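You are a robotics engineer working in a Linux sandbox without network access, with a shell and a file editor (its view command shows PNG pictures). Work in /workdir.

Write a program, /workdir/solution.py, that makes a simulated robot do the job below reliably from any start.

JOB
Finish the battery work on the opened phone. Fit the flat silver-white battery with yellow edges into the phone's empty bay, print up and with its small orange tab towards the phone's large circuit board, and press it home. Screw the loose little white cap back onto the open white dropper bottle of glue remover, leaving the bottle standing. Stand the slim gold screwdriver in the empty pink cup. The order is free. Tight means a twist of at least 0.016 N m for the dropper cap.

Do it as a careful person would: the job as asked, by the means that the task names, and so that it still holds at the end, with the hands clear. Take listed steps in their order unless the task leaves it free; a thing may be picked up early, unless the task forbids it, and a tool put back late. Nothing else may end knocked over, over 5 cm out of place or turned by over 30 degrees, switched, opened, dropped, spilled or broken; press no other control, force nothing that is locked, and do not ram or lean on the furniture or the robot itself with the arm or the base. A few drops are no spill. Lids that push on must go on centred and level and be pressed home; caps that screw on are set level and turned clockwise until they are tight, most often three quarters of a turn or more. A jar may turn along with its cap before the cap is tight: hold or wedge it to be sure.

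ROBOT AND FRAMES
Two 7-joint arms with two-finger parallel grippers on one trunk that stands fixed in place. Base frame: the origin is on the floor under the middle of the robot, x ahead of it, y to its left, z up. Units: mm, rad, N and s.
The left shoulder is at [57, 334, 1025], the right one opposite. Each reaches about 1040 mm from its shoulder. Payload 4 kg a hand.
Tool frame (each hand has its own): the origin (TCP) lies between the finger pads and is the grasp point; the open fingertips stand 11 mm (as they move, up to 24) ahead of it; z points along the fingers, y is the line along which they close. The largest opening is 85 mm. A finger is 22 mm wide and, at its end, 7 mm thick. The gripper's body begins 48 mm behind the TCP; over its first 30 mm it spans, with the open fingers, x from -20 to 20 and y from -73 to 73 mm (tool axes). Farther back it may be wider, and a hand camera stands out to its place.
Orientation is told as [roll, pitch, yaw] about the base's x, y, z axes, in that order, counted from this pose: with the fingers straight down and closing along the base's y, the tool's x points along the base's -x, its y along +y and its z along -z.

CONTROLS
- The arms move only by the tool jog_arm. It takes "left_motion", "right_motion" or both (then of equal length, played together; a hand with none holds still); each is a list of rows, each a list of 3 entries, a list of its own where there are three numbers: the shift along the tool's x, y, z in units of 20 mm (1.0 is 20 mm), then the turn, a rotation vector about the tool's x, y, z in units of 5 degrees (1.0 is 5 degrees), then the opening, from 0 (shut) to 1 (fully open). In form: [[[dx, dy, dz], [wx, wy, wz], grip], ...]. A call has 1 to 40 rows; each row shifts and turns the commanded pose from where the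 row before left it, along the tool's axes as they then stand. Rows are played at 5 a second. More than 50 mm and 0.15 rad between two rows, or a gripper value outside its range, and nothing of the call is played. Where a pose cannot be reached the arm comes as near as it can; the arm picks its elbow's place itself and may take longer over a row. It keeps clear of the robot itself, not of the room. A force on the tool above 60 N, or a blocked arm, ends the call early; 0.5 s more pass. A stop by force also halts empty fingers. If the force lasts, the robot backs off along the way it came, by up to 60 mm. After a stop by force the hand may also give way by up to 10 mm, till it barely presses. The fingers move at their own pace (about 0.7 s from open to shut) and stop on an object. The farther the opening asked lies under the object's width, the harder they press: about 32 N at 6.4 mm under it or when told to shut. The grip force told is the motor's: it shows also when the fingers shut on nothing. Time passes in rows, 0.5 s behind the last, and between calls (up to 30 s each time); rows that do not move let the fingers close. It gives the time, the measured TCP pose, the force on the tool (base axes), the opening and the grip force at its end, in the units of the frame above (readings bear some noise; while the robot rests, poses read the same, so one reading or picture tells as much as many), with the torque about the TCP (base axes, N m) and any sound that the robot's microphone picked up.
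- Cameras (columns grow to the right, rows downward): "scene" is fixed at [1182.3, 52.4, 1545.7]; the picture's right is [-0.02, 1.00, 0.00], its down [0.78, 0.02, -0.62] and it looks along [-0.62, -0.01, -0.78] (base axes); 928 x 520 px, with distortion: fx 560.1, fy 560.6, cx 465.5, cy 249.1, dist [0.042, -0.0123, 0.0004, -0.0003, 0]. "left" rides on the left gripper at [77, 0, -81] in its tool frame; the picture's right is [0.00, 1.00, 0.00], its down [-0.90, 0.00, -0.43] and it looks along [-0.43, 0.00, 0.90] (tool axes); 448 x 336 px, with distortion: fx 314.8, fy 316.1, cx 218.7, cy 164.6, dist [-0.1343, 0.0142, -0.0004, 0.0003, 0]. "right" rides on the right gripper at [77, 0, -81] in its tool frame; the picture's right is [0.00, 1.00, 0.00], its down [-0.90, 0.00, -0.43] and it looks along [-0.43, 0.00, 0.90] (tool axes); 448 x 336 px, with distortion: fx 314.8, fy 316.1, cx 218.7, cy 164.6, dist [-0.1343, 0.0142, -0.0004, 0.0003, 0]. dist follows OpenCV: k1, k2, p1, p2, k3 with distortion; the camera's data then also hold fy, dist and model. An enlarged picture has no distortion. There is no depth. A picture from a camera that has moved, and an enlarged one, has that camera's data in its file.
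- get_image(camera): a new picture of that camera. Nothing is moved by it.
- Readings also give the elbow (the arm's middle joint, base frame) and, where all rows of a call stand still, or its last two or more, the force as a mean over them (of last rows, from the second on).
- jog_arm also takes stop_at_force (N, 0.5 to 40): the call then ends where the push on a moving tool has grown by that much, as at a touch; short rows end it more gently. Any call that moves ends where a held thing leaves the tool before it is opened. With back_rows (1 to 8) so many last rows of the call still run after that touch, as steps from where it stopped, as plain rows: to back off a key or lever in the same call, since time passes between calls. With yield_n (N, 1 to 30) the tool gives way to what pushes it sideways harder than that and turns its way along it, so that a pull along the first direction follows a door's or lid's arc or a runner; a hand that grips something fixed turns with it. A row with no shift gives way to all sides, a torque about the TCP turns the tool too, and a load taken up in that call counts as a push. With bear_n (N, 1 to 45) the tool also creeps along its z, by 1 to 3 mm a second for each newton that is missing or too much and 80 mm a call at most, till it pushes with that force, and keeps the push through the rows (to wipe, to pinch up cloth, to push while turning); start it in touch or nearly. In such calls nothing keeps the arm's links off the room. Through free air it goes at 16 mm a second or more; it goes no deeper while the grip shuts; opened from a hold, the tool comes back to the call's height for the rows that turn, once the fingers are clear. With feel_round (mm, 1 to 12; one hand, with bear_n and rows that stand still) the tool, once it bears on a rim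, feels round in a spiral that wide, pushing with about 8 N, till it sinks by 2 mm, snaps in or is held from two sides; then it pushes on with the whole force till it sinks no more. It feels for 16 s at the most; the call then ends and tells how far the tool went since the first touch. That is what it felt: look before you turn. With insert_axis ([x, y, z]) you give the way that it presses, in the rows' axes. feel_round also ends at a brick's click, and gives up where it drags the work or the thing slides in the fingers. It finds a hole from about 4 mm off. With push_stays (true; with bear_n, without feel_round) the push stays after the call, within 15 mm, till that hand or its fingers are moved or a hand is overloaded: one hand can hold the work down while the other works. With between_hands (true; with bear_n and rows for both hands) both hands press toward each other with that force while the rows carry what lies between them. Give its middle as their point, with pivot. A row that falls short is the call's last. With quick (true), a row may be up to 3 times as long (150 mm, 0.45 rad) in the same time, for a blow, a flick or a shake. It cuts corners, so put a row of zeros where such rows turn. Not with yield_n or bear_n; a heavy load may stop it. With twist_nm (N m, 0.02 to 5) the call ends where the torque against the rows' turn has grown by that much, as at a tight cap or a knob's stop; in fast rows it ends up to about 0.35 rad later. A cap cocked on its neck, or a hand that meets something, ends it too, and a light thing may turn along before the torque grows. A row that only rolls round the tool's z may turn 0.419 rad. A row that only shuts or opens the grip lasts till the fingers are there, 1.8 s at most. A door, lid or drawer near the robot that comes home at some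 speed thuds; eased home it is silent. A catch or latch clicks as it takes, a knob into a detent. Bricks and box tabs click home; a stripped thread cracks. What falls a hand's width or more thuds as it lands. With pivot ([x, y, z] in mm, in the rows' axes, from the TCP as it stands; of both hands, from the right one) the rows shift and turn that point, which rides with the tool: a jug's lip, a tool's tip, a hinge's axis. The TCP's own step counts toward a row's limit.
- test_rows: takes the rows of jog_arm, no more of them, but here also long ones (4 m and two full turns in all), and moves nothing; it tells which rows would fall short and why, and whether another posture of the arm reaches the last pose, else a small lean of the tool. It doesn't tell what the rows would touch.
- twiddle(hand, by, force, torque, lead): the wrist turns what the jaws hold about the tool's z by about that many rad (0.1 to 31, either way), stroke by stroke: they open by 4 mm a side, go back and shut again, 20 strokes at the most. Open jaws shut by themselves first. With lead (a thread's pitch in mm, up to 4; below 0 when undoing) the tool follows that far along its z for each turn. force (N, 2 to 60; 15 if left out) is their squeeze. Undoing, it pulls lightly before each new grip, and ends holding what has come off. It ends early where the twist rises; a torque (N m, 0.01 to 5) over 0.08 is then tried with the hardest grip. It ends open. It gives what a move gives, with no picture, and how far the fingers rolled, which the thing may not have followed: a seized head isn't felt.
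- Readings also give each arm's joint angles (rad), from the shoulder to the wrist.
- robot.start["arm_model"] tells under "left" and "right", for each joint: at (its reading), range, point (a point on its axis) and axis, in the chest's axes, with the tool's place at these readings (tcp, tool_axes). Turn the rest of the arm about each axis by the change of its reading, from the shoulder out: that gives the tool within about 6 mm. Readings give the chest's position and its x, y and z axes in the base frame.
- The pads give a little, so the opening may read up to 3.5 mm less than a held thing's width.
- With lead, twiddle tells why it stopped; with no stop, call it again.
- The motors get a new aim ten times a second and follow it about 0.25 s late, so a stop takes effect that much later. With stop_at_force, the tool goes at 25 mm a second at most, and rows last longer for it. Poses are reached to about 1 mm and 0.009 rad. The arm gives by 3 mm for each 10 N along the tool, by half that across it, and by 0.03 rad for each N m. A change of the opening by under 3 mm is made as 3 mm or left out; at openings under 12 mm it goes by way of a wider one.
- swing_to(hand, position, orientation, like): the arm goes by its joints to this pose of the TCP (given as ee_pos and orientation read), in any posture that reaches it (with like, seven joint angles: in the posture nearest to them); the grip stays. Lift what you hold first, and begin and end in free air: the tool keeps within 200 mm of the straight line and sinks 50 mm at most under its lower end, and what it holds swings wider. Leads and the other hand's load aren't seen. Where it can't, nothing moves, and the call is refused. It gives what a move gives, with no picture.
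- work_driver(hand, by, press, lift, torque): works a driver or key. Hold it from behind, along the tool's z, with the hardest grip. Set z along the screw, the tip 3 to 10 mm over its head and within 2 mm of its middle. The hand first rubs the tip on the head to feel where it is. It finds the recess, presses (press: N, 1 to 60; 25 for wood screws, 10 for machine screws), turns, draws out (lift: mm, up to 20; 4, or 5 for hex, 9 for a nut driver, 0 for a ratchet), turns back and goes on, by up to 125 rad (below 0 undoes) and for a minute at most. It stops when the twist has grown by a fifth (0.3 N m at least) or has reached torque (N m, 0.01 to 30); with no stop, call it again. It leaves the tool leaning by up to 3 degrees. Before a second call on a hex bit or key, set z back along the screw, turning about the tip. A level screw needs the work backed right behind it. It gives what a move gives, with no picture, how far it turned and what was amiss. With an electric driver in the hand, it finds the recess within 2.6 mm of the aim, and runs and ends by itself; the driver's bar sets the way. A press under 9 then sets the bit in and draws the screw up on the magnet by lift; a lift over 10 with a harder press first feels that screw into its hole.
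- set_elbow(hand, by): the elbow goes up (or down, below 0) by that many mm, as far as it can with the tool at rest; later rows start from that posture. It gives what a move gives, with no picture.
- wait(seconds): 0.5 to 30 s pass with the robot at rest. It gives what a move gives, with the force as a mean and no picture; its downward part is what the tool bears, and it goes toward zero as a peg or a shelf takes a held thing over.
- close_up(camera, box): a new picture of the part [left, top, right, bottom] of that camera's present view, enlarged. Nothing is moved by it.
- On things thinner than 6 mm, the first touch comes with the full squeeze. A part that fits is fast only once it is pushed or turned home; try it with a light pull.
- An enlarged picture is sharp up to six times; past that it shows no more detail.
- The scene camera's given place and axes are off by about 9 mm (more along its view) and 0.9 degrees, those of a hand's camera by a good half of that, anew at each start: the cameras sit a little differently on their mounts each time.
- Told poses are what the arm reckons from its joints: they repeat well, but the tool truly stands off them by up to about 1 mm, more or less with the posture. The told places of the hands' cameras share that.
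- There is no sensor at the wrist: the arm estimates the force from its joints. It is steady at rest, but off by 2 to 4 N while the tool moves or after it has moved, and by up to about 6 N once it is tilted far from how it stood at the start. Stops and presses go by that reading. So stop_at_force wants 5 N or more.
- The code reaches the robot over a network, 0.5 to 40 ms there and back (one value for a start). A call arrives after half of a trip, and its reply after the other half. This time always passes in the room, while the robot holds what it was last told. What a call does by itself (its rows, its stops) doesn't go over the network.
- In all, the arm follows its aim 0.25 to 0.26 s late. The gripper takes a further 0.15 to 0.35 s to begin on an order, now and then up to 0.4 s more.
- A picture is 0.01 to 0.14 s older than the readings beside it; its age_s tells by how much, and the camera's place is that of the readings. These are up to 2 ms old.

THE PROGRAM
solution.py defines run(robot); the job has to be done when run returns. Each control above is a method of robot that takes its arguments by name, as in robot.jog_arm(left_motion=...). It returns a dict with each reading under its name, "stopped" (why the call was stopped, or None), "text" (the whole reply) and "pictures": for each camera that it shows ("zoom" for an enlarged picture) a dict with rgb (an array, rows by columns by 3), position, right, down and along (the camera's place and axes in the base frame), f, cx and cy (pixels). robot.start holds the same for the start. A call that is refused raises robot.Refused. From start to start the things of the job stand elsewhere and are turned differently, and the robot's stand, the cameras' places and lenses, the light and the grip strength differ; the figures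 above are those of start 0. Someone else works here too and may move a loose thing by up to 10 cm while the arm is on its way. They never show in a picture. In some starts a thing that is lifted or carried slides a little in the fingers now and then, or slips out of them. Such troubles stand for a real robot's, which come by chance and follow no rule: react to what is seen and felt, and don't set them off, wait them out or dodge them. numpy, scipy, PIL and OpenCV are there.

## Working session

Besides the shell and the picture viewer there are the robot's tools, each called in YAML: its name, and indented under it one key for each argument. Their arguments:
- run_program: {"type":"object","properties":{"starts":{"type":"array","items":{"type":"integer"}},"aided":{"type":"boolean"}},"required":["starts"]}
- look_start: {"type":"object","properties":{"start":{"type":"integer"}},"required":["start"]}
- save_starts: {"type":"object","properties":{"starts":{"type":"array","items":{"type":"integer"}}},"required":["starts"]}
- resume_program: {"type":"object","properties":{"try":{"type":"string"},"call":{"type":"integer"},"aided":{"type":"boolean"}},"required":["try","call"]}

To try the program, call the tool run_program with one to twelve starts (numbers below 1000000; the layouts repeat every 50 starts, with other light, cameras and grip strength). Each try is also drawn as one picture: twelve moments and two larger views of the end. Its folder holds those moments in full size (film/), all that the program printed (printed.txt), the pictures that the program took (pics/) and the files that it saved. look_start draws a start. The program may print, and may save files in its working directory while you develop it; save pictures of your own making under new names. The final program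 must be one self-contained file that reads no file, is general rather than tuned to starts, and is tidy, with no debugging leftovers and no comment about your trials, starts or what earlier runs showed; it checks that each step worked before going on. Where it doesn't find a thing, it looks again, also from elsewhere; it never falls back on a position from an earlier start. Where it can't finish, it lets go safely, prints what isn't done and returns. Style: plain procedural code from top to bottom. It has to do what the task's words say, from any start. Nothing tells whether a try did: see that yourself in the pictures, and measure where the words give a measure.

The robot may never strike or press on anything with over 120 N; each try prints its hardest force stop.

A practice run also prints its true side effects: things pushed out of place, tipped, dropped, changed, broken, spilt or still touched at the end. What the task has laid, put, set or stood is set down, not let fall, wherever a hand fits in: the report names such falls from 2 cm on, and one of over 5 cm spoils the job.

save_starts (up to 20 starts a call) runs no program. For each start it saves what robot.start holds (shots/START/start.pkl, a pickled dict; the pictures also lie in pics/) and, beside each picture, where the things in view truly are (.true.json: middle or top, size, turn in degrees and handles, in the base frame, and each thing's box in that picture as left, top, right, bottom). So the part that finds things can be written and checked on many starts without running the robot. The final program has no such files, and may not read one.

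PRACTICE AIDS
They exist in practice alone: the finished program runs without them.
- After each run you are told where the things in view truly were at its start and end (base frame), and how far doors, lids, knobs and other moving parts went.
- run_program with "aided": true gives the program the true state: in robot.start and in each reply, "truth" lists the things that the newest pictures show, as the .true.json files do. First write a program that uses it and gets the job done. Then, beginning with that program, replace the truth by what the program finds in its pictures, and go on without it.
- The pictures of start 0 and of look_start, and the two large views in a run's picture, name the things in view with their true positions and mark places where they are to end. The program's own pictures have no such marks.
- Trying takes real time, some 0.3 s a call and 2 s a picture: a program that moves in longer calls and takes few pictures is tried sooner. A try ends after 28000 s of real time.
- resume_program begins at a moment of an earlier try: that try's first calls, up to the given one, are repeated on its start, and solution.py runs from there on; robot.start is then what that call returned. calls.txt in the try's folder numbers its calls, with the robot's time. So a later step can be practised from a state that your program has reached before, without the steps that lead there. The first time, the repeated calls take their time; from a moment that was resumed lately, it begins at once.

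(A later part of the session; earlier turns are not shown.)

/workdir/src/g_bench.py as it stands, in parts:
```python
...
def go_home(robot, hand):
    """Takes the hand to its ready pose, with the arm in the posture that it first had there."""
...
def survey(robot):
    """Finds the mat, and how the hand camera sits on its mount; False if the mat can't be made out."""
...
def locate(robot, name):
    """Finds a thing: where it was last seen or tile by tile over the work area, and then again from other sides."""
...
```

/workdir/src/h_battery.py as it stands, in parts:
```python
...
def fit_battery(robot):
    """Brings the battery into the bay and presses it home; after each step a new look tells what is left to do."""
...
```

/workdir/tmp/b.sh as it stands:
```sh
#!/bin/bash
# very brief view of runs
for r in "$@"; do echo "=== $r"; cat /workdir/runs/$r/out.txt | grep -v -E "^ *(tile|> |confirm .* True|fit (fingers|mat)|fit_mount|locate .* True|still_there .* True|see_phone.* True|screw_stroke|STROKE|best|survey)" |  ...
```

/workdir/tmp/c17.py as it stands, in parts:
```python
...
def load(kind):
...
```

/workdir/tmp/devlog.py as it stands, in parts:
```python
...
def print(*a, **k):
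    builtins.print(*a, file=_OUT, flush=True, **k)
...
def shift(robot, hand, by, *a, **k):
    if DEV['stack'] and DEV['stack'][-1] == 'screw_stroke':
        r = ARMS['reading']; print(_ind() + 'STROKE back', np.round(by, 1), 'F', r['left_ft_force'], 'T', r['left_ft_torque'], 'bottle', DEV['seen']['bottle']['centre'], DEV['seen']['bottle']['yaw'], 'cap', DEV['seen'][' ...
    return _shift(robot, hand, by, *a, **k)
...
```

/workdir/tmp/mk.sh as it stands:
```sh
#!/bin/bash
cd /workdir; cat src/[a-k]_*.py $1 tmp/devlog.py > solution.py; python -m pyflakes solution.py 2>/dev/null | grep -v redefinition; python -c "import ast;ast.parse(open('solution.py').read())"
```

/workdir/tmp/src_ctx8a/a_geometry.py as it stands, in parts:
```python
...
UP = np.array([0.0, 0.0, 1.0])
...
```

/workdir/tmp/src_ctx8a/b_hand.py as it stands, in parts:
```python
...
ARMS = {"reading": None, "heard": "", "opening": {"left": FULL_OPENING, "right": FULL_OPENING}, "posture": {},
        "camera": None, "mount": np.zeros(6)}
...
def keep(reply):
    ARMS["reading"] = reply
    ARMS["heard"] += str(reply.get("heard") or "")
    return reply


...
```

```bash
cd /workdir && cat > tmp/t_slide.py <<'E'
def run(robot):
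    keep(robot.start); ARMS["opening"]["left"] = 85.0
    shift(robot, "left", 60 * UP, 20)
    survey(robot); locate(robot, "battery"); go_home(robot, "left")
    print('RESULT', fit_battery(robot))
E
tmp/mk.sh tmp/t_slide.py; tmp/b.sh 041_start29 | head -60; grep -n "call" runs/041_start29/out.txt | sed -n 1,40p
```

```text
=== 041_start29
 fit finger 7 ([3.21 1.81 1.18] E[-0.3 -0.5 -0.3] 0.88) #6
 confirm phone -> False t 37.8
 confirm phone -> False t 53.5
 MOVE FAILED left ([832.27 -143.92 853.19] E[-180. -60. -58.5]) at ([828.6 -150. 856. ] E[-179.9 -58.4 -51.9]) [0.07 1.61 -1.
 travel left -> False t 75.2
 confirm bottle -> False t 104.8
 seat_offset -> (123.21 8.78) t 131.8
 feel -1 True went [0.2 0.1 -6. ] heel [861.8 35.2 763. ] F [0.3, 1.7, -2.4]
 width 62.7 tool ([856.6 34.9 784.3] E[179.5 -44.5 0.2]) low 763.2 N 33.8 [1.6, 1.1, -4]
 pick_battery -> ([-9.89 0 15.14] E[180. -45. 0.]) t 147.5
 T battery [867, 35, 786] -90 0 t 147.5
 T battery [895, -86, 787] -99 4 t 149.0
 fit board 1 ([889.02 -85.1 769.05] E[0.1 -3.6 -9.6] 0.91) #39
 T battery [893, -86, 781] -99 4 t 152.2
 T battery [894, -87, 777] -99 5 t 153.4
 feel 1.2 True went [0.5 -1. -4.7] heel [888. -85.9 774.8] F [-0.5, -1.3, -3.7]
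 T phone [900, -82, 772] -97 4 t 156.5
 T battery [893, -83, 775] -98 3 t 156.5
 lay_battery -> True t 158.4
 carry_battery -> None t 158.4
 seat_offset -> (2.40 0.64) t 168.0
 seat_offset -> (2.33 0.84) t 168.0
 feel -0.9 True went [0.4 -0.8 -6.1] heel [886.8 -83.2 777.2] F [1.2, -0.3, -1]
 T battery [895, -85, 775] -98 4 t 181.3
 T phone [902, -84, 772] -97 4 t 183.8
 STOPPED: stopped in row 10 (left hand): the arm was blocked; the commanded pose is now the measured one 186.8
 press_battery -> None t 186.8
 seat_offset -> (3.24 0.92) t 196.6
 seat_offset -> (3.12 0.80) t 196.6
 feel -1 True went [0.1 -0.8 -6. ] heel [890.6 -85.7 776.9] F [1.1, 0.2, -2.4]
 slide_battery -> None t 210.4
 seat_offset -> (2.04 0.52) t 220.1
 seat_offset -> (2.02 0.61) t 220.1
 feel -0.8 True went [0.2 -0.6 -6.2] heel [890.5 -84.4 777.1] F [-1.6, 0.3, -1.2]
 T battery [897, -87, 775] -98 4 t 229.7
 T phone [905, -86, 772] -97 4 t 234.7
 T battery [900, -90, 775] -98 4 t 237.2
 STOPPED: stopped in row 10 (left hand): the arm was blocked; the commanded pose is now the measured one 240.3
 press_battery -> None t 240.3
 seat_offset -> (2.37 0.54) t 250.3
 seat_offset -> (2.75 0.31) t 250.3
 feel -1.8 True went [-0.3 -0.8 -5.2] heel [894.5 -88.8 777. ] F [-0.2, 0.7, -2.3]
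 T phone [907, -88, 772] -98 4 t 260.3
 slide_battery -> None t 264.2
 seat_offset -> (2.11 0.27) t 274.3
 seat_offset -> (1.81 0.29) t 274.3
 feel -1.7 True went [-0.3 -0.6 -5.3] heel [894.8 -88.4 777.2] F [0.1, 1.1, -2.7]
 T phone [909, -90, 772] -98 4 t 292.3
 T battery [903, -91, 775] -98 4 t 292.3
 T battery [905, -93, 775] -98 4 t 294.8
 STOPPED: stopped in row 10 (left hand): the arm was blocked; the commanded pose is now the measured one 297.8
 press_battery -> None t 297.8
 seat_offset -> (2.03 0.03) t 308.2
 seat_offset -> (2.54 0.01) t 308.2
 MOVE FAILED left ([870.34 -88.07 854.11] E[-179.7 -51.8 -8.8]) at ([867. -85.4 855.1] E[-179.5 -50.3 -11.2]) [0.93 1.49 1.52
 travel left -> False t 311.5
 MOVE FAILED left ([886.41 -88.33 828.72] E[177. -52.5 -6.4]) at ([871.2 -85.9 848.2] E[179.9 -51.1 -10.7]) [0.92 1.5 1.51 0.
 slide_battery -> None t 314.2
 seat_offset -> (2.85 0.02) t 323.3
7:> survey  t 0.0 call None
12:> locate phone t 27.7 call 18
29:> locate cup t 61.5 call 42
39:> locate bottle t 98.5 call 59
49:> locate cap t 111.1 call 71
55:> fit_battery  t 120.9 call 79
56:  > locate battery t 120.9 call 79
67:  > carry_battery  t 131.8 call 89
68:    > pick_battery  t 131.8 call 89
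74:    > lay_battery  t 147.5 call 100
86:  > locate battery t 162.2 call 108
96:  > press_battery  t 168.0 call 114
104:  > locate battery t 191.0 call 127
114:  > slide_battery  t 196.6 call 133
119:  > locate battery t 214.2 call 144
129:  > press_battery  t 220.1 call 150
138:  > locate battery t 244.5 call 163
148:  > slide_battery  t 250.3 call 169
154:  > locate battery t 268.2 call 181
164:  > press_battery  t 274.3 call 187
173:  > locate battery t 302.1 call 203
183:  > slide_battery  t 308.2 call 209
190:  > locate battery t 317.4 call 218
200:  > carry_battery  t 323.3 call 224
201:    > pick_battery  t 323.3 call 224
207:  > locate battery t 332.0 call 231
217:  > slide_battery  t 338.1 call 237
224:  > locate battery t 347.2 call 246
234:  > carry_battery  t 353.1 call 252
235:    > pick_battery  t 353.1 call 252
243:  > locate battery t 362.7 call 261
253:  > slide_battery  t 368.7 call 267
260:  > locate battery t 377.8 call 276
270:  > carry_battery  t 383.8 call 282
271:    > pick_battery  t 383.8 call 282
279:  > locate battery t 393.3 call 291
289:  > slide_battery  t 399.2 call 297
296:  > locate battery t 408.5 call 306
306:  > carry_battery  t 414.5 call 312
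307:    > pick_battery  t 414.5 call 312
```

resume_program:
  try: "041_start29"
  call: 133
  aided: true

```text
start 29: the program ran to its end; ended at 271 s after 57 calls; force stops 0; side effects: none; picture: runs/043_start29/film.png
truly, at the start (base frame, mm): opened phone middle [901.0, -87.0, 772.0], turned -99.0 degrees; glue remover bottle middle [915.0, 124.0, 779.0], turned 9.0 degrees; precision screwdriver middle [825.0, -203.0, 767.0], turned 0.0 degrees; cup top [875.0, -210.0, 767.0], turned -90.0 degrees; temperature down key middle [843.0, -323.0, 868.0], slid to -0.0 (shut 0.0, open 2.0); dropper cap middle [840.0, 150.0, 770.0], turned -90.0 degrees; air flow dial middle [833.0, -332.0, 834.0], turned to 120.0 degrees (shut 0.0, open 240.0); near clamp screw middle [836.0, 243.0, 772.0], turned to -0.0 degrees (shut -3240.0, open 3240.0); station power switch middle [818.0, -373.0, 829.0], turned to 12.0 degrees (shut -12.0, open 12.0); hot air handpiece middle [830.0, -439.0, 854.0], turned -108.0 degrees; tape scrap middle [869.0, 127.0, 760.0], turned -90.0 degrees; phone battery middle [867.0, 35.0, 765.0], turned -90.0 degrees; charging port board middle [832.0, -76.0, 768.0], turned -99.0 degrees; pen cup middle [875.0, -210.0, 793.0], turned -90.0 degrees; near holder jaw middle [884.0, 249.0, 776.0], slid to 0.0 (shut -18.0, open 18.0)
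truly, at the end (base frame, mm): opened phone middle [903.0, -83.0, 772.0], turned -97.0 degrees; glue remover bottle middle [915.0, 124.0, 779.0], turned 9.0 degrees; precision screwdriver middle [825.0, -204.0, 767.0], turned 0.0 degrees; cup top [875.0, -210.0, 767.0], turned -90.0 degrees; charging port board middle [834.0, -75.0, 769.0], turned -97.0 degrees; phone battery middle [896.0, -82.0, 773.0], turned -96.0 degrees; repair mat middle [902.0, -74.0, 761.0], turned -88.0 degrees; volume key middle [909.0, -150.0, 764.0], turned -90.0 degrees; main board middle [959.0, -90.0, 776.0], turned -97.0 degrees; phone back cover middle [963.0, -44.0, 767.0], turned -87.0 degrees; sim tray middle [967.0, -22.0, 766.0], turned -104.0 degrees; pen cup middle [875.0, -210.0, 793.0], turned -90.0 degrees; seal scrap middle [1016.0, -92.0, 761.0], turned -90.0 degrees; glue wad middle [881.0, -244.0, 763.0], turned -92.0 degrees; tape scrap middle [869.0, 127.0, 760.0], turned -90.0 degrees; solder wick case middle [1007.0, -155.0, 764.0], turned -88.0 degrees
truly, parts that move: temperature down key slides from 0 (shut) to 2 (open) mm: -0 at the start, -0 to -0 on the way, -0 at the end; air flow dial turns from 0 (shut) to 240 (open) degrees: 120 at the start, 120 to 120 on the way, 120 at the end; near clamp screw turns from -3240 (shut) to 3240 (open) degrees: -0 at the start, -0 to -0 on the way, -0 at the end; station power switch turns from -12 (shut) to 12 (open) degrees: 12 at the start, 12 to 12 on the way, 12 at the end; near holder jaw slides from -18 (shut) to 18 (open) mm: 0 at the start, 0 to 0 on the way, 0 at the end; far holder jaw slides from -18 (shut) to 18 (open) mm: 0 at the start, 0 to 0 on the way, 0 at the end
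```

```bash
cd /workdir && grep -v -E "^ *(tile|best)" runs/043_start29/out.txt | cut -c1-170 | tail -50
```

```text
TRUTH phone [902.0, -84.0, 772.0] -97.0 4 t None
TRUTH bottle [915.0, 124.0, 779.0] 9.0 0 t None
TRUTH driver [825.0, -204.0, 767.0] 0.0 90 t None
TRUTH battery [896.0, -86.0, 775.0] -98.0 4 t None
TRUTH cup [875.0, -210.0, 793.0] -90.0 0 t None
> survey  t 198.1 call 1
  TRUTH cap [840.0, 150.0, 770.0] -90.0 0 t 198.9
    fit finger 7 ([3.33 2.89 0.97] E[-0.1 -0.7 -0.3] 0.88) #6
  fit_mount (     ) [880.45   5.47 765.  ] -> [ 0.   -0.    0.   -2.45  3.64  0.52] t 218.9
  fit mat 7 ([902.63 -74.15 762.01] E[-0.   0.   1.7] 0.67) #6
survey  -> True t 218.9
> locate battery t 218.9 call 19
  confirm battery -> True t 230.3
locate battery -> True t 230.3
> fit_battery  t 235.4 call 31
  > locate battery t 235.4 call 31
    confirm battery -> True t 241.6
  locate battery -> True t 241.6
    seat_offset  -> (4.08 0.82) t 243.5
  see_phone  -> True t 243.5
  seat_offset  -> (3.21 0.91) t 243.5
  > slide_battery  t 243.5 call 37
    approach True [ 0.58  1.21  0.09  0.71  0.44  0.49 -0.78] took 1.9
    still_there battery -> True t 245.4
    feel -1.3 True went [ 0.9 -0.7 -5.6] heel [890.8 -86.5 776.9] F [1.8, 0.5, -2.6]
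    TRUTH battery [896.0, -83.0, 773.0] -96.0 4 t 256.7
    HEARD snap 258.2
  slide_battery  -> None t 261.5
  > locate battery t 265.3 call 51
    confirm battery -> True t 269.3
  locate battery -> True t 269.3
    seat_offset  -> (0.91 1.26) t 271.5
  see_phone  -> True t 271.5
  seat_offset  -> (0.50 1.23) t 271.5
fit_battery  -> True t 271.5
RESULT True
END 271.5 calls 57 pics 19 real 127
   phone [903.0, -83.0, 772.0] -97.0 4
   bottle [915.0, 124.0, 779.0] 9.0 0
   driver [825.0, -204.0, 767.0] 0.0 90
   battery [896.0, -82.0, 773.0] -96.0 4
   cup [875.0, -210.0, 793.0] -90.0 0
   cap [840.0, 150.0, 770.0] -90.0 0
```

resume_program:
  try: "041_start29"
  call: 209
  aided: true

```text
start 29: the program ran to its end; ended at 740 s after 300 calls; force stops 0; side effects: none; picture: runs/044_start29/film.png
truly, at the start (base frame, mm): opened phone middle [901.0, -87.0, 772.0], turned -99.0 degrees; glue remover bottle middle [915.0, 124.0, 779.0], turned 9.0 degrees; precision screwdriver middle [825.0, -203.0, 767.0], turned 0.0 degrees; cup top [875.0, -210.0, 767.0], turned -90.0 degrees; temperature down key middle [843.0, -323.0, 868.0], slid to -0.0 (shut 0.0, open 2.0); dropper cap middle [840.0, 150.0, 770.0], turned -90.0 degrees; air flow dial middle [833.0, -332.0, 834.0], turned to 120.0 degrees (shut 0.0, open 240.0); near clamp screw middle [836.0, 243.0, 772.0], turned to -0.0 degrees (shut -3240.0, open 3240.0); station power switch middle [818.0, -373.0, 829.0], turned to 12.0 degrees (shut -12.0, open 12.0); hot air handpiece middle [830.0, -439.0, 854.0], turned -108.0 degrees; tape scrap middle [869.0, 127.0, 760.0], turned -90.0 degrees; phone battery middle [867.0, 35.0, 765.0], turned -90.0 degrees; charging port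 board middle [832.0, -76.0, 768.0], turned -99.0 degrees; pen cup middle [875.0, -210.0, 793.0], turned -90.0 degrees; near holder jaw middle [884.0, 249.0, 776.0], slid to 0.0 (shut -18.0, open 18.0)
truly, at the end (base frame, mm): opened phone middle [911.0, -91.0, 772.0], turned -98.0 degrees; glue remover bottle middle [915.0, 124.0, 779.0], turned 9.0 degrees; precision screwdriver middle [826.0, -204.0, 767.0], turned 0.0 degrees; cup top [877.0, -211.0, 767.0], turned -90.0 degrees; phone battery middle [905.0, -93.0, 776.0], turned -99.0 degrees; charging port board middle [842.0, -81.0, 768.0], turned -98.0 degrees; repair mat middle [903.0, -75.0, 761.0], turned -88.0 degrees; volume key middle [910.0, -151.0, 764.0], turned -90.0 degrees; main board middle [967.0, -100.0, 776.0], turned -98.0 degrees; pen cup middle [877.0, -211.0, 793.0], turned -90.0 degrees; phone back cover middle [967.0, -47.0, 767.0], turned -87.0 degrees; sim tray middle [970.0, -25.0, 765.0], turned -104.0 degrees; cross screwdriver middle [1053.0, -118.0, 849.0], turned -90.0 degrees; glue tube middle [1053.0, -55.0, 867.0], turned -90.0 degrees; phone screw middle [962.0, -201.0, 765.0], turned -90.0 degrees; pentalobe screwdriver middle [1052.0, -141.0, 842.0], turned -90.0 degrees
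truly, parts that move: temperature down key slides from 0 (shut) to 2 (open) mm: -0 at the start, -0 to -0 on the way, -0 at the end; air flow dial turns from 0 (shut) to 240 (open) degrees: 120 at the start, 120 to 120 on the way, 120 at the end; near clamp screw turns from -3240 (shut) to 3240 (open) degrees: -0 at the start, -0 to -0 on the way, -0 at the end; station power switch turns from -12 (shut) to 12 (open) degrees: 12 at the start, 12 to 12 on the way, 12 at the end; near holder jaw slides from -18 (shut) to 18 (open) mm: 0 at the start, 0 to 0 on the way, 0 at the end; warm preset key slides from 0 (shut) to 2 (open) mm: -0 at the start, -0 to -0 on the way, -0 at the end; temperature up key slides from 0 (shut) to 2 (open) mm: -0 at the start, -0 to -0 on the way, -0 at the end; far holder jaw slides from -18 (shut) to 18 (open) mm: 0 at the start, 0 to 0 on the way, 0 at the end
```

```bash
cd /workdir && grep -v -E "^ *(tile|best)" runs/044_start29/out.txt | cut -c1-170 | tail -42; grep -n "> .*_battery" runs/039_start12/out.txt runs/039_start7/out.txt
```

```text
  carry_battery  -> None t 680.9
  > locate battery t 684.1 call 259
    confirm battery -> True t 687.9
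  locate battery -> True t 687.9
    seat_offset  -> (2.94 0.16) t 690.2
  see_phone  -> True t 690.2
  seat_offset  -> (2.79 0.02) t 690.2
  > slide_battery  t 690.2 call 265
      MOVE FAILED left ([870.36 -86.75 853.1 ] E[178.3 -52.1  -7.3]) at ([867.8 -84.5 854.1] E[178.6 -51.3  -9.3]) [ 0.93  1.49  1.49  0.82  1.59 -0.68 -3.04]
    travel left -> False t 694.6
      MOVE FAILED left ([870.36 -86.75 853.1 ] E[178.3 -52.1  -7.3]) at ([863.9 -79.2 855.4] E[178.3 -51.2  -7.5]) [ 0.95  1.48  1.49  0.84  1.61 -0.68 -3.06]
    travel left -> False t 707.3
    approach False [ 0.95  1.48  1.49  0.84  1.61 -0.68 -3.06] took 17.1
    still_there battery -> True t 707.3
    MOVE FAILED left ([886.58 -88.5  828.24] E[176.8 -52.5  -6.1]) at ([869.  -81.3 848.3] E[177.9 -51.6  -7.7]) [ 0.94  1.49  1.48  0.83  1.6  -0.66 -3.06]
  slide_battery  -> None t 710.2
  > locate battery t 713.4 call 280
    confirm battery -> True t 717.1
  locate battery -> True t 717.1
    seat_offset  -> (2.90 0.10) t 719.3
  see_phone  -> True t 719.3
  seat_offset  -> (2.90 0.00) t 719.3
  > carry_battery  t 719.3 call 286
    > pick_battery  t 719.3 call 286
        MOVE FAILED left ([873.53 -89.78 848.99] E[-178.6  -55.1   -9.6]) at ([870.8 -88.  849.3] E[-178.5  -54.1  -11.3]) [ 0.96  1.52  1.52  0.83  1.59 -0.62 -3.06]
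      travel left -> False t 722.4
        MOVE FAILED left ([873.53 -89.78 848.99] E[-178.6  -55.1   -9.6]) at ([867.1 -83.3 852. ] E[-178.5  -54.4  -10.3]) [ 0.97  1.51  1.5   0.86  1.61 -0.61 -3.06]
      travel left -> False t 734.2
      approach False [ 0.97  1.51  1.5   0.86  1.61 -0.61 -3.06] took 14.9
      still_there battery -> True t 734.2
      MOVE FAILED left ([890.56 -89.12 824.69] E[176.8 -55.2  -6. ]) at ([874.  -86.  842.9] E[179.9 -54.9  -9. ]) [ 0.95  1.52  1.46  0.83  1.64 -0.57 -3.08]
    pick_battery  -> None t 736.9
  carry_battery  -> None t 736.9
fit_battery  -> False t 740.3
RESULT False
END 740.3 calls 300 pics 72 real 591
   phone [911.0, -91.0, 772.0] -98.0 4
   bottle [915.0, 124.0, 779.0] 9.0 0
   driver [826.0, -204.0, 767.0] 0.0 90
   battery [905.0, -93.0, 776.0] -99.0 4
   cup [877.0, -211.0, 793.0] -90.0 0
   cap [840.0, 150.0, 770.0] -90.0 0
runs/039_start12/out.txt:39:> fit_battery  t 69.5 call 52
runs/039_start12/out.txt:50:  > carry_battery  t 78.0 call 60
runs/039_start12/out.txt:51:    > pick_battery  t 78.0 call 60
runs/039_start12/out.txt:57:    > lay_battery  t 94.8 call 72
runs/039_start12/out.txt:77:  > press_battery  t 118.1 call 89
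runs/039_start12/out.txt:96:  > slide_battery  t 151.0 call 107
runs/039_start12/out.txt:111:  > press_battery  t 177.6 call 127
runs/039_start7/out.txt:40:> fit_battery  t 85.5 call 55
runs/039_start7/out.txt:52:  > carry_battery  t 96.5 call 65
runs/039_start7/out.txt:53:    > pick_battery  t 96.5 call 65
runs/039_start7/out.txt:59:    > lay_battery  t 117.7 call 82
runs/039_start7/out.txt:79:  > carry_battery  t 131.5 call 92
runs/039_start7/out.txt:80:    > pick_battery  t 131.5 call 92
runs/039_start7/out.txt:86:    > lay_battery  t 151.8 call 107
runs/039_start7/out.txt:107:  > press_battery  t 178.7 call 129
runs/039_start7/out.txt:126:  > slide_battery  t 209.1 call 147
runs/039_start7/out.txt:141:  > press_battery  t 232.9 call 165
```

```bash
cd /workdir && ls runs/041_start29; head -12 runs/041_start29/calls.txt | cut -c1-250; sed -n 1,25p runs/044_start29/out.txt | cut -c1-200; grep -n "approach" runs/044_start29/out.txt | head
```

```text
calls.txt
film
film.png
log.pkl
out.txt
pics
printed.txt
solution.py
1 0.0 s get_image
2 0.1 s get_image
3 3.0 s swing_to
4 9.9 s swing_to
5 13.4 s jog_arm
6 13.4 s get_image
7 15.1 s jog_arm
8 15.1 s get_image
9 18.1 s jog_arm
10 18.1 s get_image
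11 19.8 s jog_arm
12 19.8 s get_image
TRUTH phone [911.0, -91.0, 772.0] -98.0 4 t None
TRUTH bottle [915.0, 124.0, 779.0] 9.0 0 t None
TRUTH driver [826.0, -204.0, 767.0] 0.0 90 t None
TRUTH battery [905.0, -93.0, 776.0] -99.0 4 t None
TRUTH cup [877.0, -211.0, 793.0] -90.0 0 t None
> survey  t 309.8 call 1
  TRUTH cap [840.0, 150.0, 770.0] -90.0 0 t 310.6
      TRUTH cap [1045.0, 113.0, 811.0] -90.0 0 t 326.4
  TRUTH cap [840.0, 150.0, 770.0] -90.0 0 t 329.6
  TRUTH cap [1045.0, 113.0, 811.0] -90.0 0 t 329.6
      TRUTH cap [840.0, 150.0, 770.0] -90.0 0 t 329.6
    fit finger 7 ([3.31 2.73 0.85] E[-0.1 -0.8 -0.2] 0.88) #6
  fit_mount (     ) [882.56   4.61 765.  ] -> [ 0.   -0.    0.   -2.35  3.52  0.64] t 332.1
  fit mat 7 ([903.95 -75.33 761.92] E[-0.   0.   1.7] 0.68) #6
survey  -> True t 332.1
> locate battery t 332.1 call 19
  tile battery ([820.78 -81.54 767.44] E[  4.2   6.2 170.5] 0.43) #7
  tile battery ([877.71   4.99 763.28] E[   1.3   17.3 -179.4] 0.29) #8
  tile battery ([893.39 -92.85 784.65] E[-0.3  1.  -7.4] 0.72) #9
    best battery ([896.37 -92.33 782.15] E[-0.4  0.5 -8.2] 0.94) #10
    best battery ([897.95 -92.57 777.17] E[-1.9 -3.  -8.2] 0.95) #11
  confirm battery -> True t 343.6
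locate battery -> True t 343.6
> fit_battery  t 349.4 call 31
  > locate battery t 349.4 call 31
41:    approach True [ 0.94  1.48  1.46  0.84  1.61 -0.64 -3.06] took 15.7
58:      approach True [ 0.95  1.5   1.44  0.84  1.63 -0.56 -3.07] took 16.5
80:      approach False [ 0.95  1.49  1.49  0.84  1.62 -0.66 -3.07] took 14.5
97:    approach True [ 0.95  1.48  1.44  0.85  1.64 -0.6  -3.07] took 12.5
114:      approach True [ 0.93  1.49  1.44  0.82  1.62 -0.61 -3.07] took 15.1
136:      approach False [ 0.94  1.48  1.47  0.84  1.61 -0.65 -3.06] took 15.4
153:    approach True [ 0.95  1.48  1.46  0.84  1.63 -0.63 -3.08] took 15.2
174:      approach False [ 0.94  1.49  1.47  0.84  1.61 -0.65 -3.06] took 14.9
192:      approach True [ 0.95  1.49  1.42  0.84  1.64 -0.56 -3.07] took 12.3
213:    approach False [ 0.96  1.49  1.5   0.86  1.61 -0.66 -3.07] took 16.6
```

```bash
cd /workdir && ls shots | tr '\n' ' '; python - <<'E'
import pickle,glob
for f in sorted(glob.glob('shots/*/start.pkl'))[:40]:
    s=pickle.load(open(f,'rb'))
    print(f.split('/')[1], s['left_joint angles'], s['right_joint angles'], s['left_ee_pos'])
print([(j['range']) for j in s['arm_model']['left']['joints']] if 'joints' in s['arm_model']['left'] else s['arm_model']['left'])
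E
```

```text
0 1 10 11 12 13 14 15 16 17 18 19 2 20 21 22 23 24 25 26 27 28 29 3 30 31 32 33 34 35 36 37 38 39 4 5 6 7 8 9 0 [-0.646, 0.518, -1.543, 1.555, 0.518, 1.569, 2.248] [-0.257, 0.291, -0.86, 1.517, 0.222, 1.433, 2.529] [408.2, 212.4, 1087.1]
1 [-0.616, 0.506, -1.187, 1.536, 0.471, 1.419, 2.543] [-0.017, 0.559, -0.672, 1.326, 0.346, 1.374, 2.496] [470.7, 271.9, 1041.6]
10 [0.002, 0.375, -0.688, 1.497, 0.239, 1.354, 2.436] [-0.215, 0.557, -0.831, 1.478, 0.417, 1.29, 2.485] [439.9, 131.9, 1042.1]
11 [-0.347, 0.531, -0.808, 1.398, 0.384, 1.37, 2.674] [-0.269, 0.55, -0.929, 1.421, 0.44, 1.388, 2.475] [528.0, 263.9, 1021.1]
12 [-0.721, 0.562, -1.351, 1.562, 0.55, 1.461, 2.484] [-0.192, 0.555, -0.848, 1.401, 0.415, 1.368, 2.477] [461.7, 286.4, 1043.7]
13 [0.033, 0.536, -0.579, 1.311, 0.288, 1.379, 2.539] [-0.562, 0.37, -1.267, 1.55, 0.354, 1.482, 2.423] [522.5, 148.8, 1020.7]
14 [-0.19, 0.375, -0.557, 1.518, 0.202, 1.304, 2.754] [-0.134, 0.553, -0.785, 1.384, 0.389, 1.361, 2.487] [486.0, 243.8, 1026.6]
15 [-0.124, 0.377, -0.485, 1.508, 0.18, 1.3, 2.761] [-0.449, 0.564, -1.11, 1.489, 0.508, 1.401, 2.454] [489.6, 235.8, 1024.3]
16 [-0.009, 0.569, -0.637, 1.389, 0.34, 1.293, 2.498] [-0.269, 0.346, -0.939, 1.538, 0.281, 1.4, 2.454] [521.8, 151.9, 987.7]
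17 [-0.126, 0.553, -0.799, 1.34, 0.393, 1.405, 2.482] [-0.389, 0.539, -1.089, 1.358, 0.475, 1.517, 2.477] [516.5, 168.7, 1027.2]
18 [-0.145, 0.503, -0.763, 1.321, 0.34, 1.449, 2.548] [0.031, 0.353, -0.656, 1.4, 0.213, 1.459, 2.461] [510.8, 185.2, 1050.0]
19 [-0.513, 0.473, -1.056, 1.501, 0.414, 1.408, 2.58] [-0.037, 0.351, -0.717, 1.447, 0.23, 1.429, 2.459] [478.0, 258.4, 1044.2]
2 [-0.236, 0.49, -0.81, 1.415, 0.354, 1.382, 2.559] [-0.288, 0.319, -0.934, 1.504, 0.258, 1.445, 2.487] [503.2, 206.9, 1032.5]
20 [-0.295, 0.452, -0.836, 1.401, 0.333, 1.433, 2.608] [0.014, 0.559, -0.588, 1.4, 0.314, 1.278, 2.52] [494.9, 224.6, 1054.9]
21 [-0.03, 0.374, -0.414, 1.384, 0.148, 1.412, 2.761] [-0.168, 0.564, -0.819, 1.421, 0.414, 1.332, 2.471] [497.7, 218.4, 1059.6]
22 [-0.136, 0.372, -0.541, 1.379, 0.188, 1.443, 2.745] [-0.454, 0.567, -1.166, 1.419, 0.52, 1.487, 2.445] [492.3, 229.6, 1069.3]
23 [-0.199, 0.59, -0.864, 1.452, 0.45, 1.306, 2.44] [-0.248, 0.557, -0.873, 1.473, 0.431, 1.314, 2.478] [512.7, 181.4, 988.4]
24 [-0.108, 0.36, -0.44, 1.518, 0.155, 1.299, 2.794] [-0.419, 0.567, -1.028, 1.567, 0.499, 1.29, 2.461] [486.6, 242.0, 1026.6]
25 [-0.251, 0.572, -0.899, 1.473, 0.454, 1.312, 2.456] [-0.604, 0.569, -1.154, 1.482, 0.52, 1.428, 2.578] [507.9, 195.8, 994.8]
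26 [-0.553, 0.468, -1.044, 1.583, 0.412, 1.333, 2.597] [-0.483, 0.545, -1.159, 1.433, 0.496, 1.484, 2.478] [470.8, 270.8, 1021.1]
27 [-0.405, 0.641, -0.852, 1.398, 0.485, 1.318, 2.674] [0.119, 0.349, -0.546, 1.396, 0.182, 1.447, 2.484] [554.8, 291.3, 979.5]
28 [-0.012, 0.522, -0.59, 1.374, 0.29, 1.332, 2.555] [-0.325, 0.583, -1.005, 1.468, 0.496, 1.36, 2.435] [518.4, 164.2, 1009.1]
29 [0.017, 0.574, -0.639, 1.335, 0.34, 1.34, 2.487] [-0.227, 0.548, -0.878, 1.412, 0.422, 1.375, 2.482] [524.9, 140.8, 1001.0]
3 [-0.567, 0.436, -1.363, 1.541, 0.428, 1.51, 2.337] [-0.52, 0.522, -1.196, 1.388, 0.485, 1.546, 2.508] [413.3, 201.0, 1083.3]
30 [0.154, 0.3, -0.431, 1.426, 0.124, 1.442, 2.559] [-0.456, 0.572, -1.066, 1.581, 0.515, 1.297, 2.456] [438.0, 140.0, 1078.8]
31 [-0.431, 0.499, -1.037, 1.436, 0.428, 1.447, 2.539] [-0.592, 0.726, -1.164, 1.429, 0.667, 1.415, 2.564] [488.7, 237.4, 1051.6]
32 [-0.368, 0.639, -1.178, 1.401, 0.586, 1.48, 2.358] [-0.227, 0.567, -0.848, 1.497, 0.435, 1.274, 2.471] [504.3, 201.4, 1032.0]
33 [-0.496, 0.71, -1.288, 1.567, 0.693, 1.389, 2.286] [-0.302, 0.525, -0.953, 1.382, 0.424, 1.447, 2.505] [492.8, 229.5, 985.9]
34 [-0.279, 0.586, -0.784, 1.405, 0.415, 1.318, 2.618] [-0.244, 0.565, -0.878, 1.48, 0.443, 1.304, 2.468] [539.6, 242.2, 992.1]
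35 [-0.007, 0.499, -0.583, 1.314, 0.271, 1.405, 2.578] [-0.435, 0.524, -1.094, 1.4, 0.463, 1.491, 2.503] [517.4, 166.3, 1036.4]
36 [-0.466, 0.466, -1.019, 1.456, 0.396, 1.44, 2.583] [-0.162, 0.304, -0.789, 1.468, 0.215, 1.459, 2.515] [481.9, 250.1, 1054.8]
37 [-0.105, 0.469, -0.658, 1.346, 0.286, 1.421, 2.599] [-0.482, 0.546, -1.047, 1.606, 0.49, 1.276, 2.492] [508.6, 190.9, 1046.8]
38 [-0.309, 0.368, -1.019, 1.513, 0.314, 1.435, 2.419] [-0.307, 0.464, -0.857, 1.422, 0.351, 1.412, 2.59] [426.9, 170.9, 1069.6]
39 [0.169, 0.344, -0.48, 1.386, 0.157, 1.45, 2.499] [0.534, 0.6, 0.949, 1.375, -0.483, 1.405, -2.735] [444.2, 119.7, 1075.7]
4 [-0.035, 0.377, -0.754, 1.433, 0.258, 1.433, 2.423] [-0.232, 0.56, -0.89, 1.428, 0.436, 1.36, 2.468] [440.3, 131.9, 1066.3]
5 [-0.293, 0.522, -0.88, 1.489, 0.408, 1.323, 2.522] [0.192, 0.358, -0.471, 1.384, 0.162, 1.436, 2.482] [499.5, 214.2, 1008.0]
6 [-0.136, 0.244, -0.651, 1.562, 0.15, 1.388, 2.611] [-0.649, 0.682, -1.412, 1.585, 0.677, 1.459, 2.335] [419.3, 188.6, 1067.4]
7 [-0.166, 0.452, -0.595, 1.567, 0.265, 1.204, 2.663] [0.019, 0.358, -0.672, 1.405, 0.22, 1.454, 2.454] [495.2, 224.4, 984.7]
8 [-0.553, 0.693, -1.15, 1.44, 0.632, 1.412, 2.536] [-0.52, 0.382, -1.251, 1.527, 0.363, 1.494, 2.405] [532.9, 294.8, 996.8]
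9 [-0.202, 0.433, -0.611, 1.583, 0.26, 1.21, 2.686] [-0.567, 0.571, -1.286, 1.431, 0.545, 1.538, 2.45] [489.7, 235.2, 989.2]
{'at': [-0.20246, 0.43267, -0.61104, 1.58214, 0.26023, 1.20916, 2.68519], 'range': [[-3.05433, 3.05433], [-2.19911, 2.19911], [-3.05433, 3.05433], [0.03491, 2.53073], [-3.05433, 3.05433], [-2.04204, 2.04204], [-3.05433, 3.05433]], 'point': [[60.0, 330.0, -128.4], [58.9, 335.3, 0.0], [144.1, 359.3, 191.0], [228.3, 371.2, 383.5], [400.9, 279.3, 311.3], [489.7, 235.3, 273.8], [489.7, 235.2, 106.4]], 'axis': [[0.0, 0.0, -1.0], [-0.2011, 0.9796, 0.0], [0.4108, 0.0843, 0.9078], [0.3455, 0.9071, -0.2406], [0.839, -0.4134, -0.3538], [0.442, 0.897, 0.0], [0.0001, 0.0, -1.0]], 'slides': [False, False, False, False, False, False, False], 'tcp': [489.7, 235.2, -35.7], 'tool_axes': [[-1.0, 0.0014, -0.0001], [0.0014, 1.0, 0.0], [0.0001, 0.0, -1.0]]}
```

```bash
cd /workdir && cat > tmp/t_home.py <<'E'
def run(robot):
    keep(robot.start)
    for hand in ("right", "left"):
        go_home(robot, hand)
        builtins.print(hand, ARMS["reading"][hand + "_joint angles"], ARMS["reading"][hand + "_elbow"], ARMS["reading"]["clock"])
E
tmp/mk.sh tmp/t_home.py
```

```text
(no output)
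```

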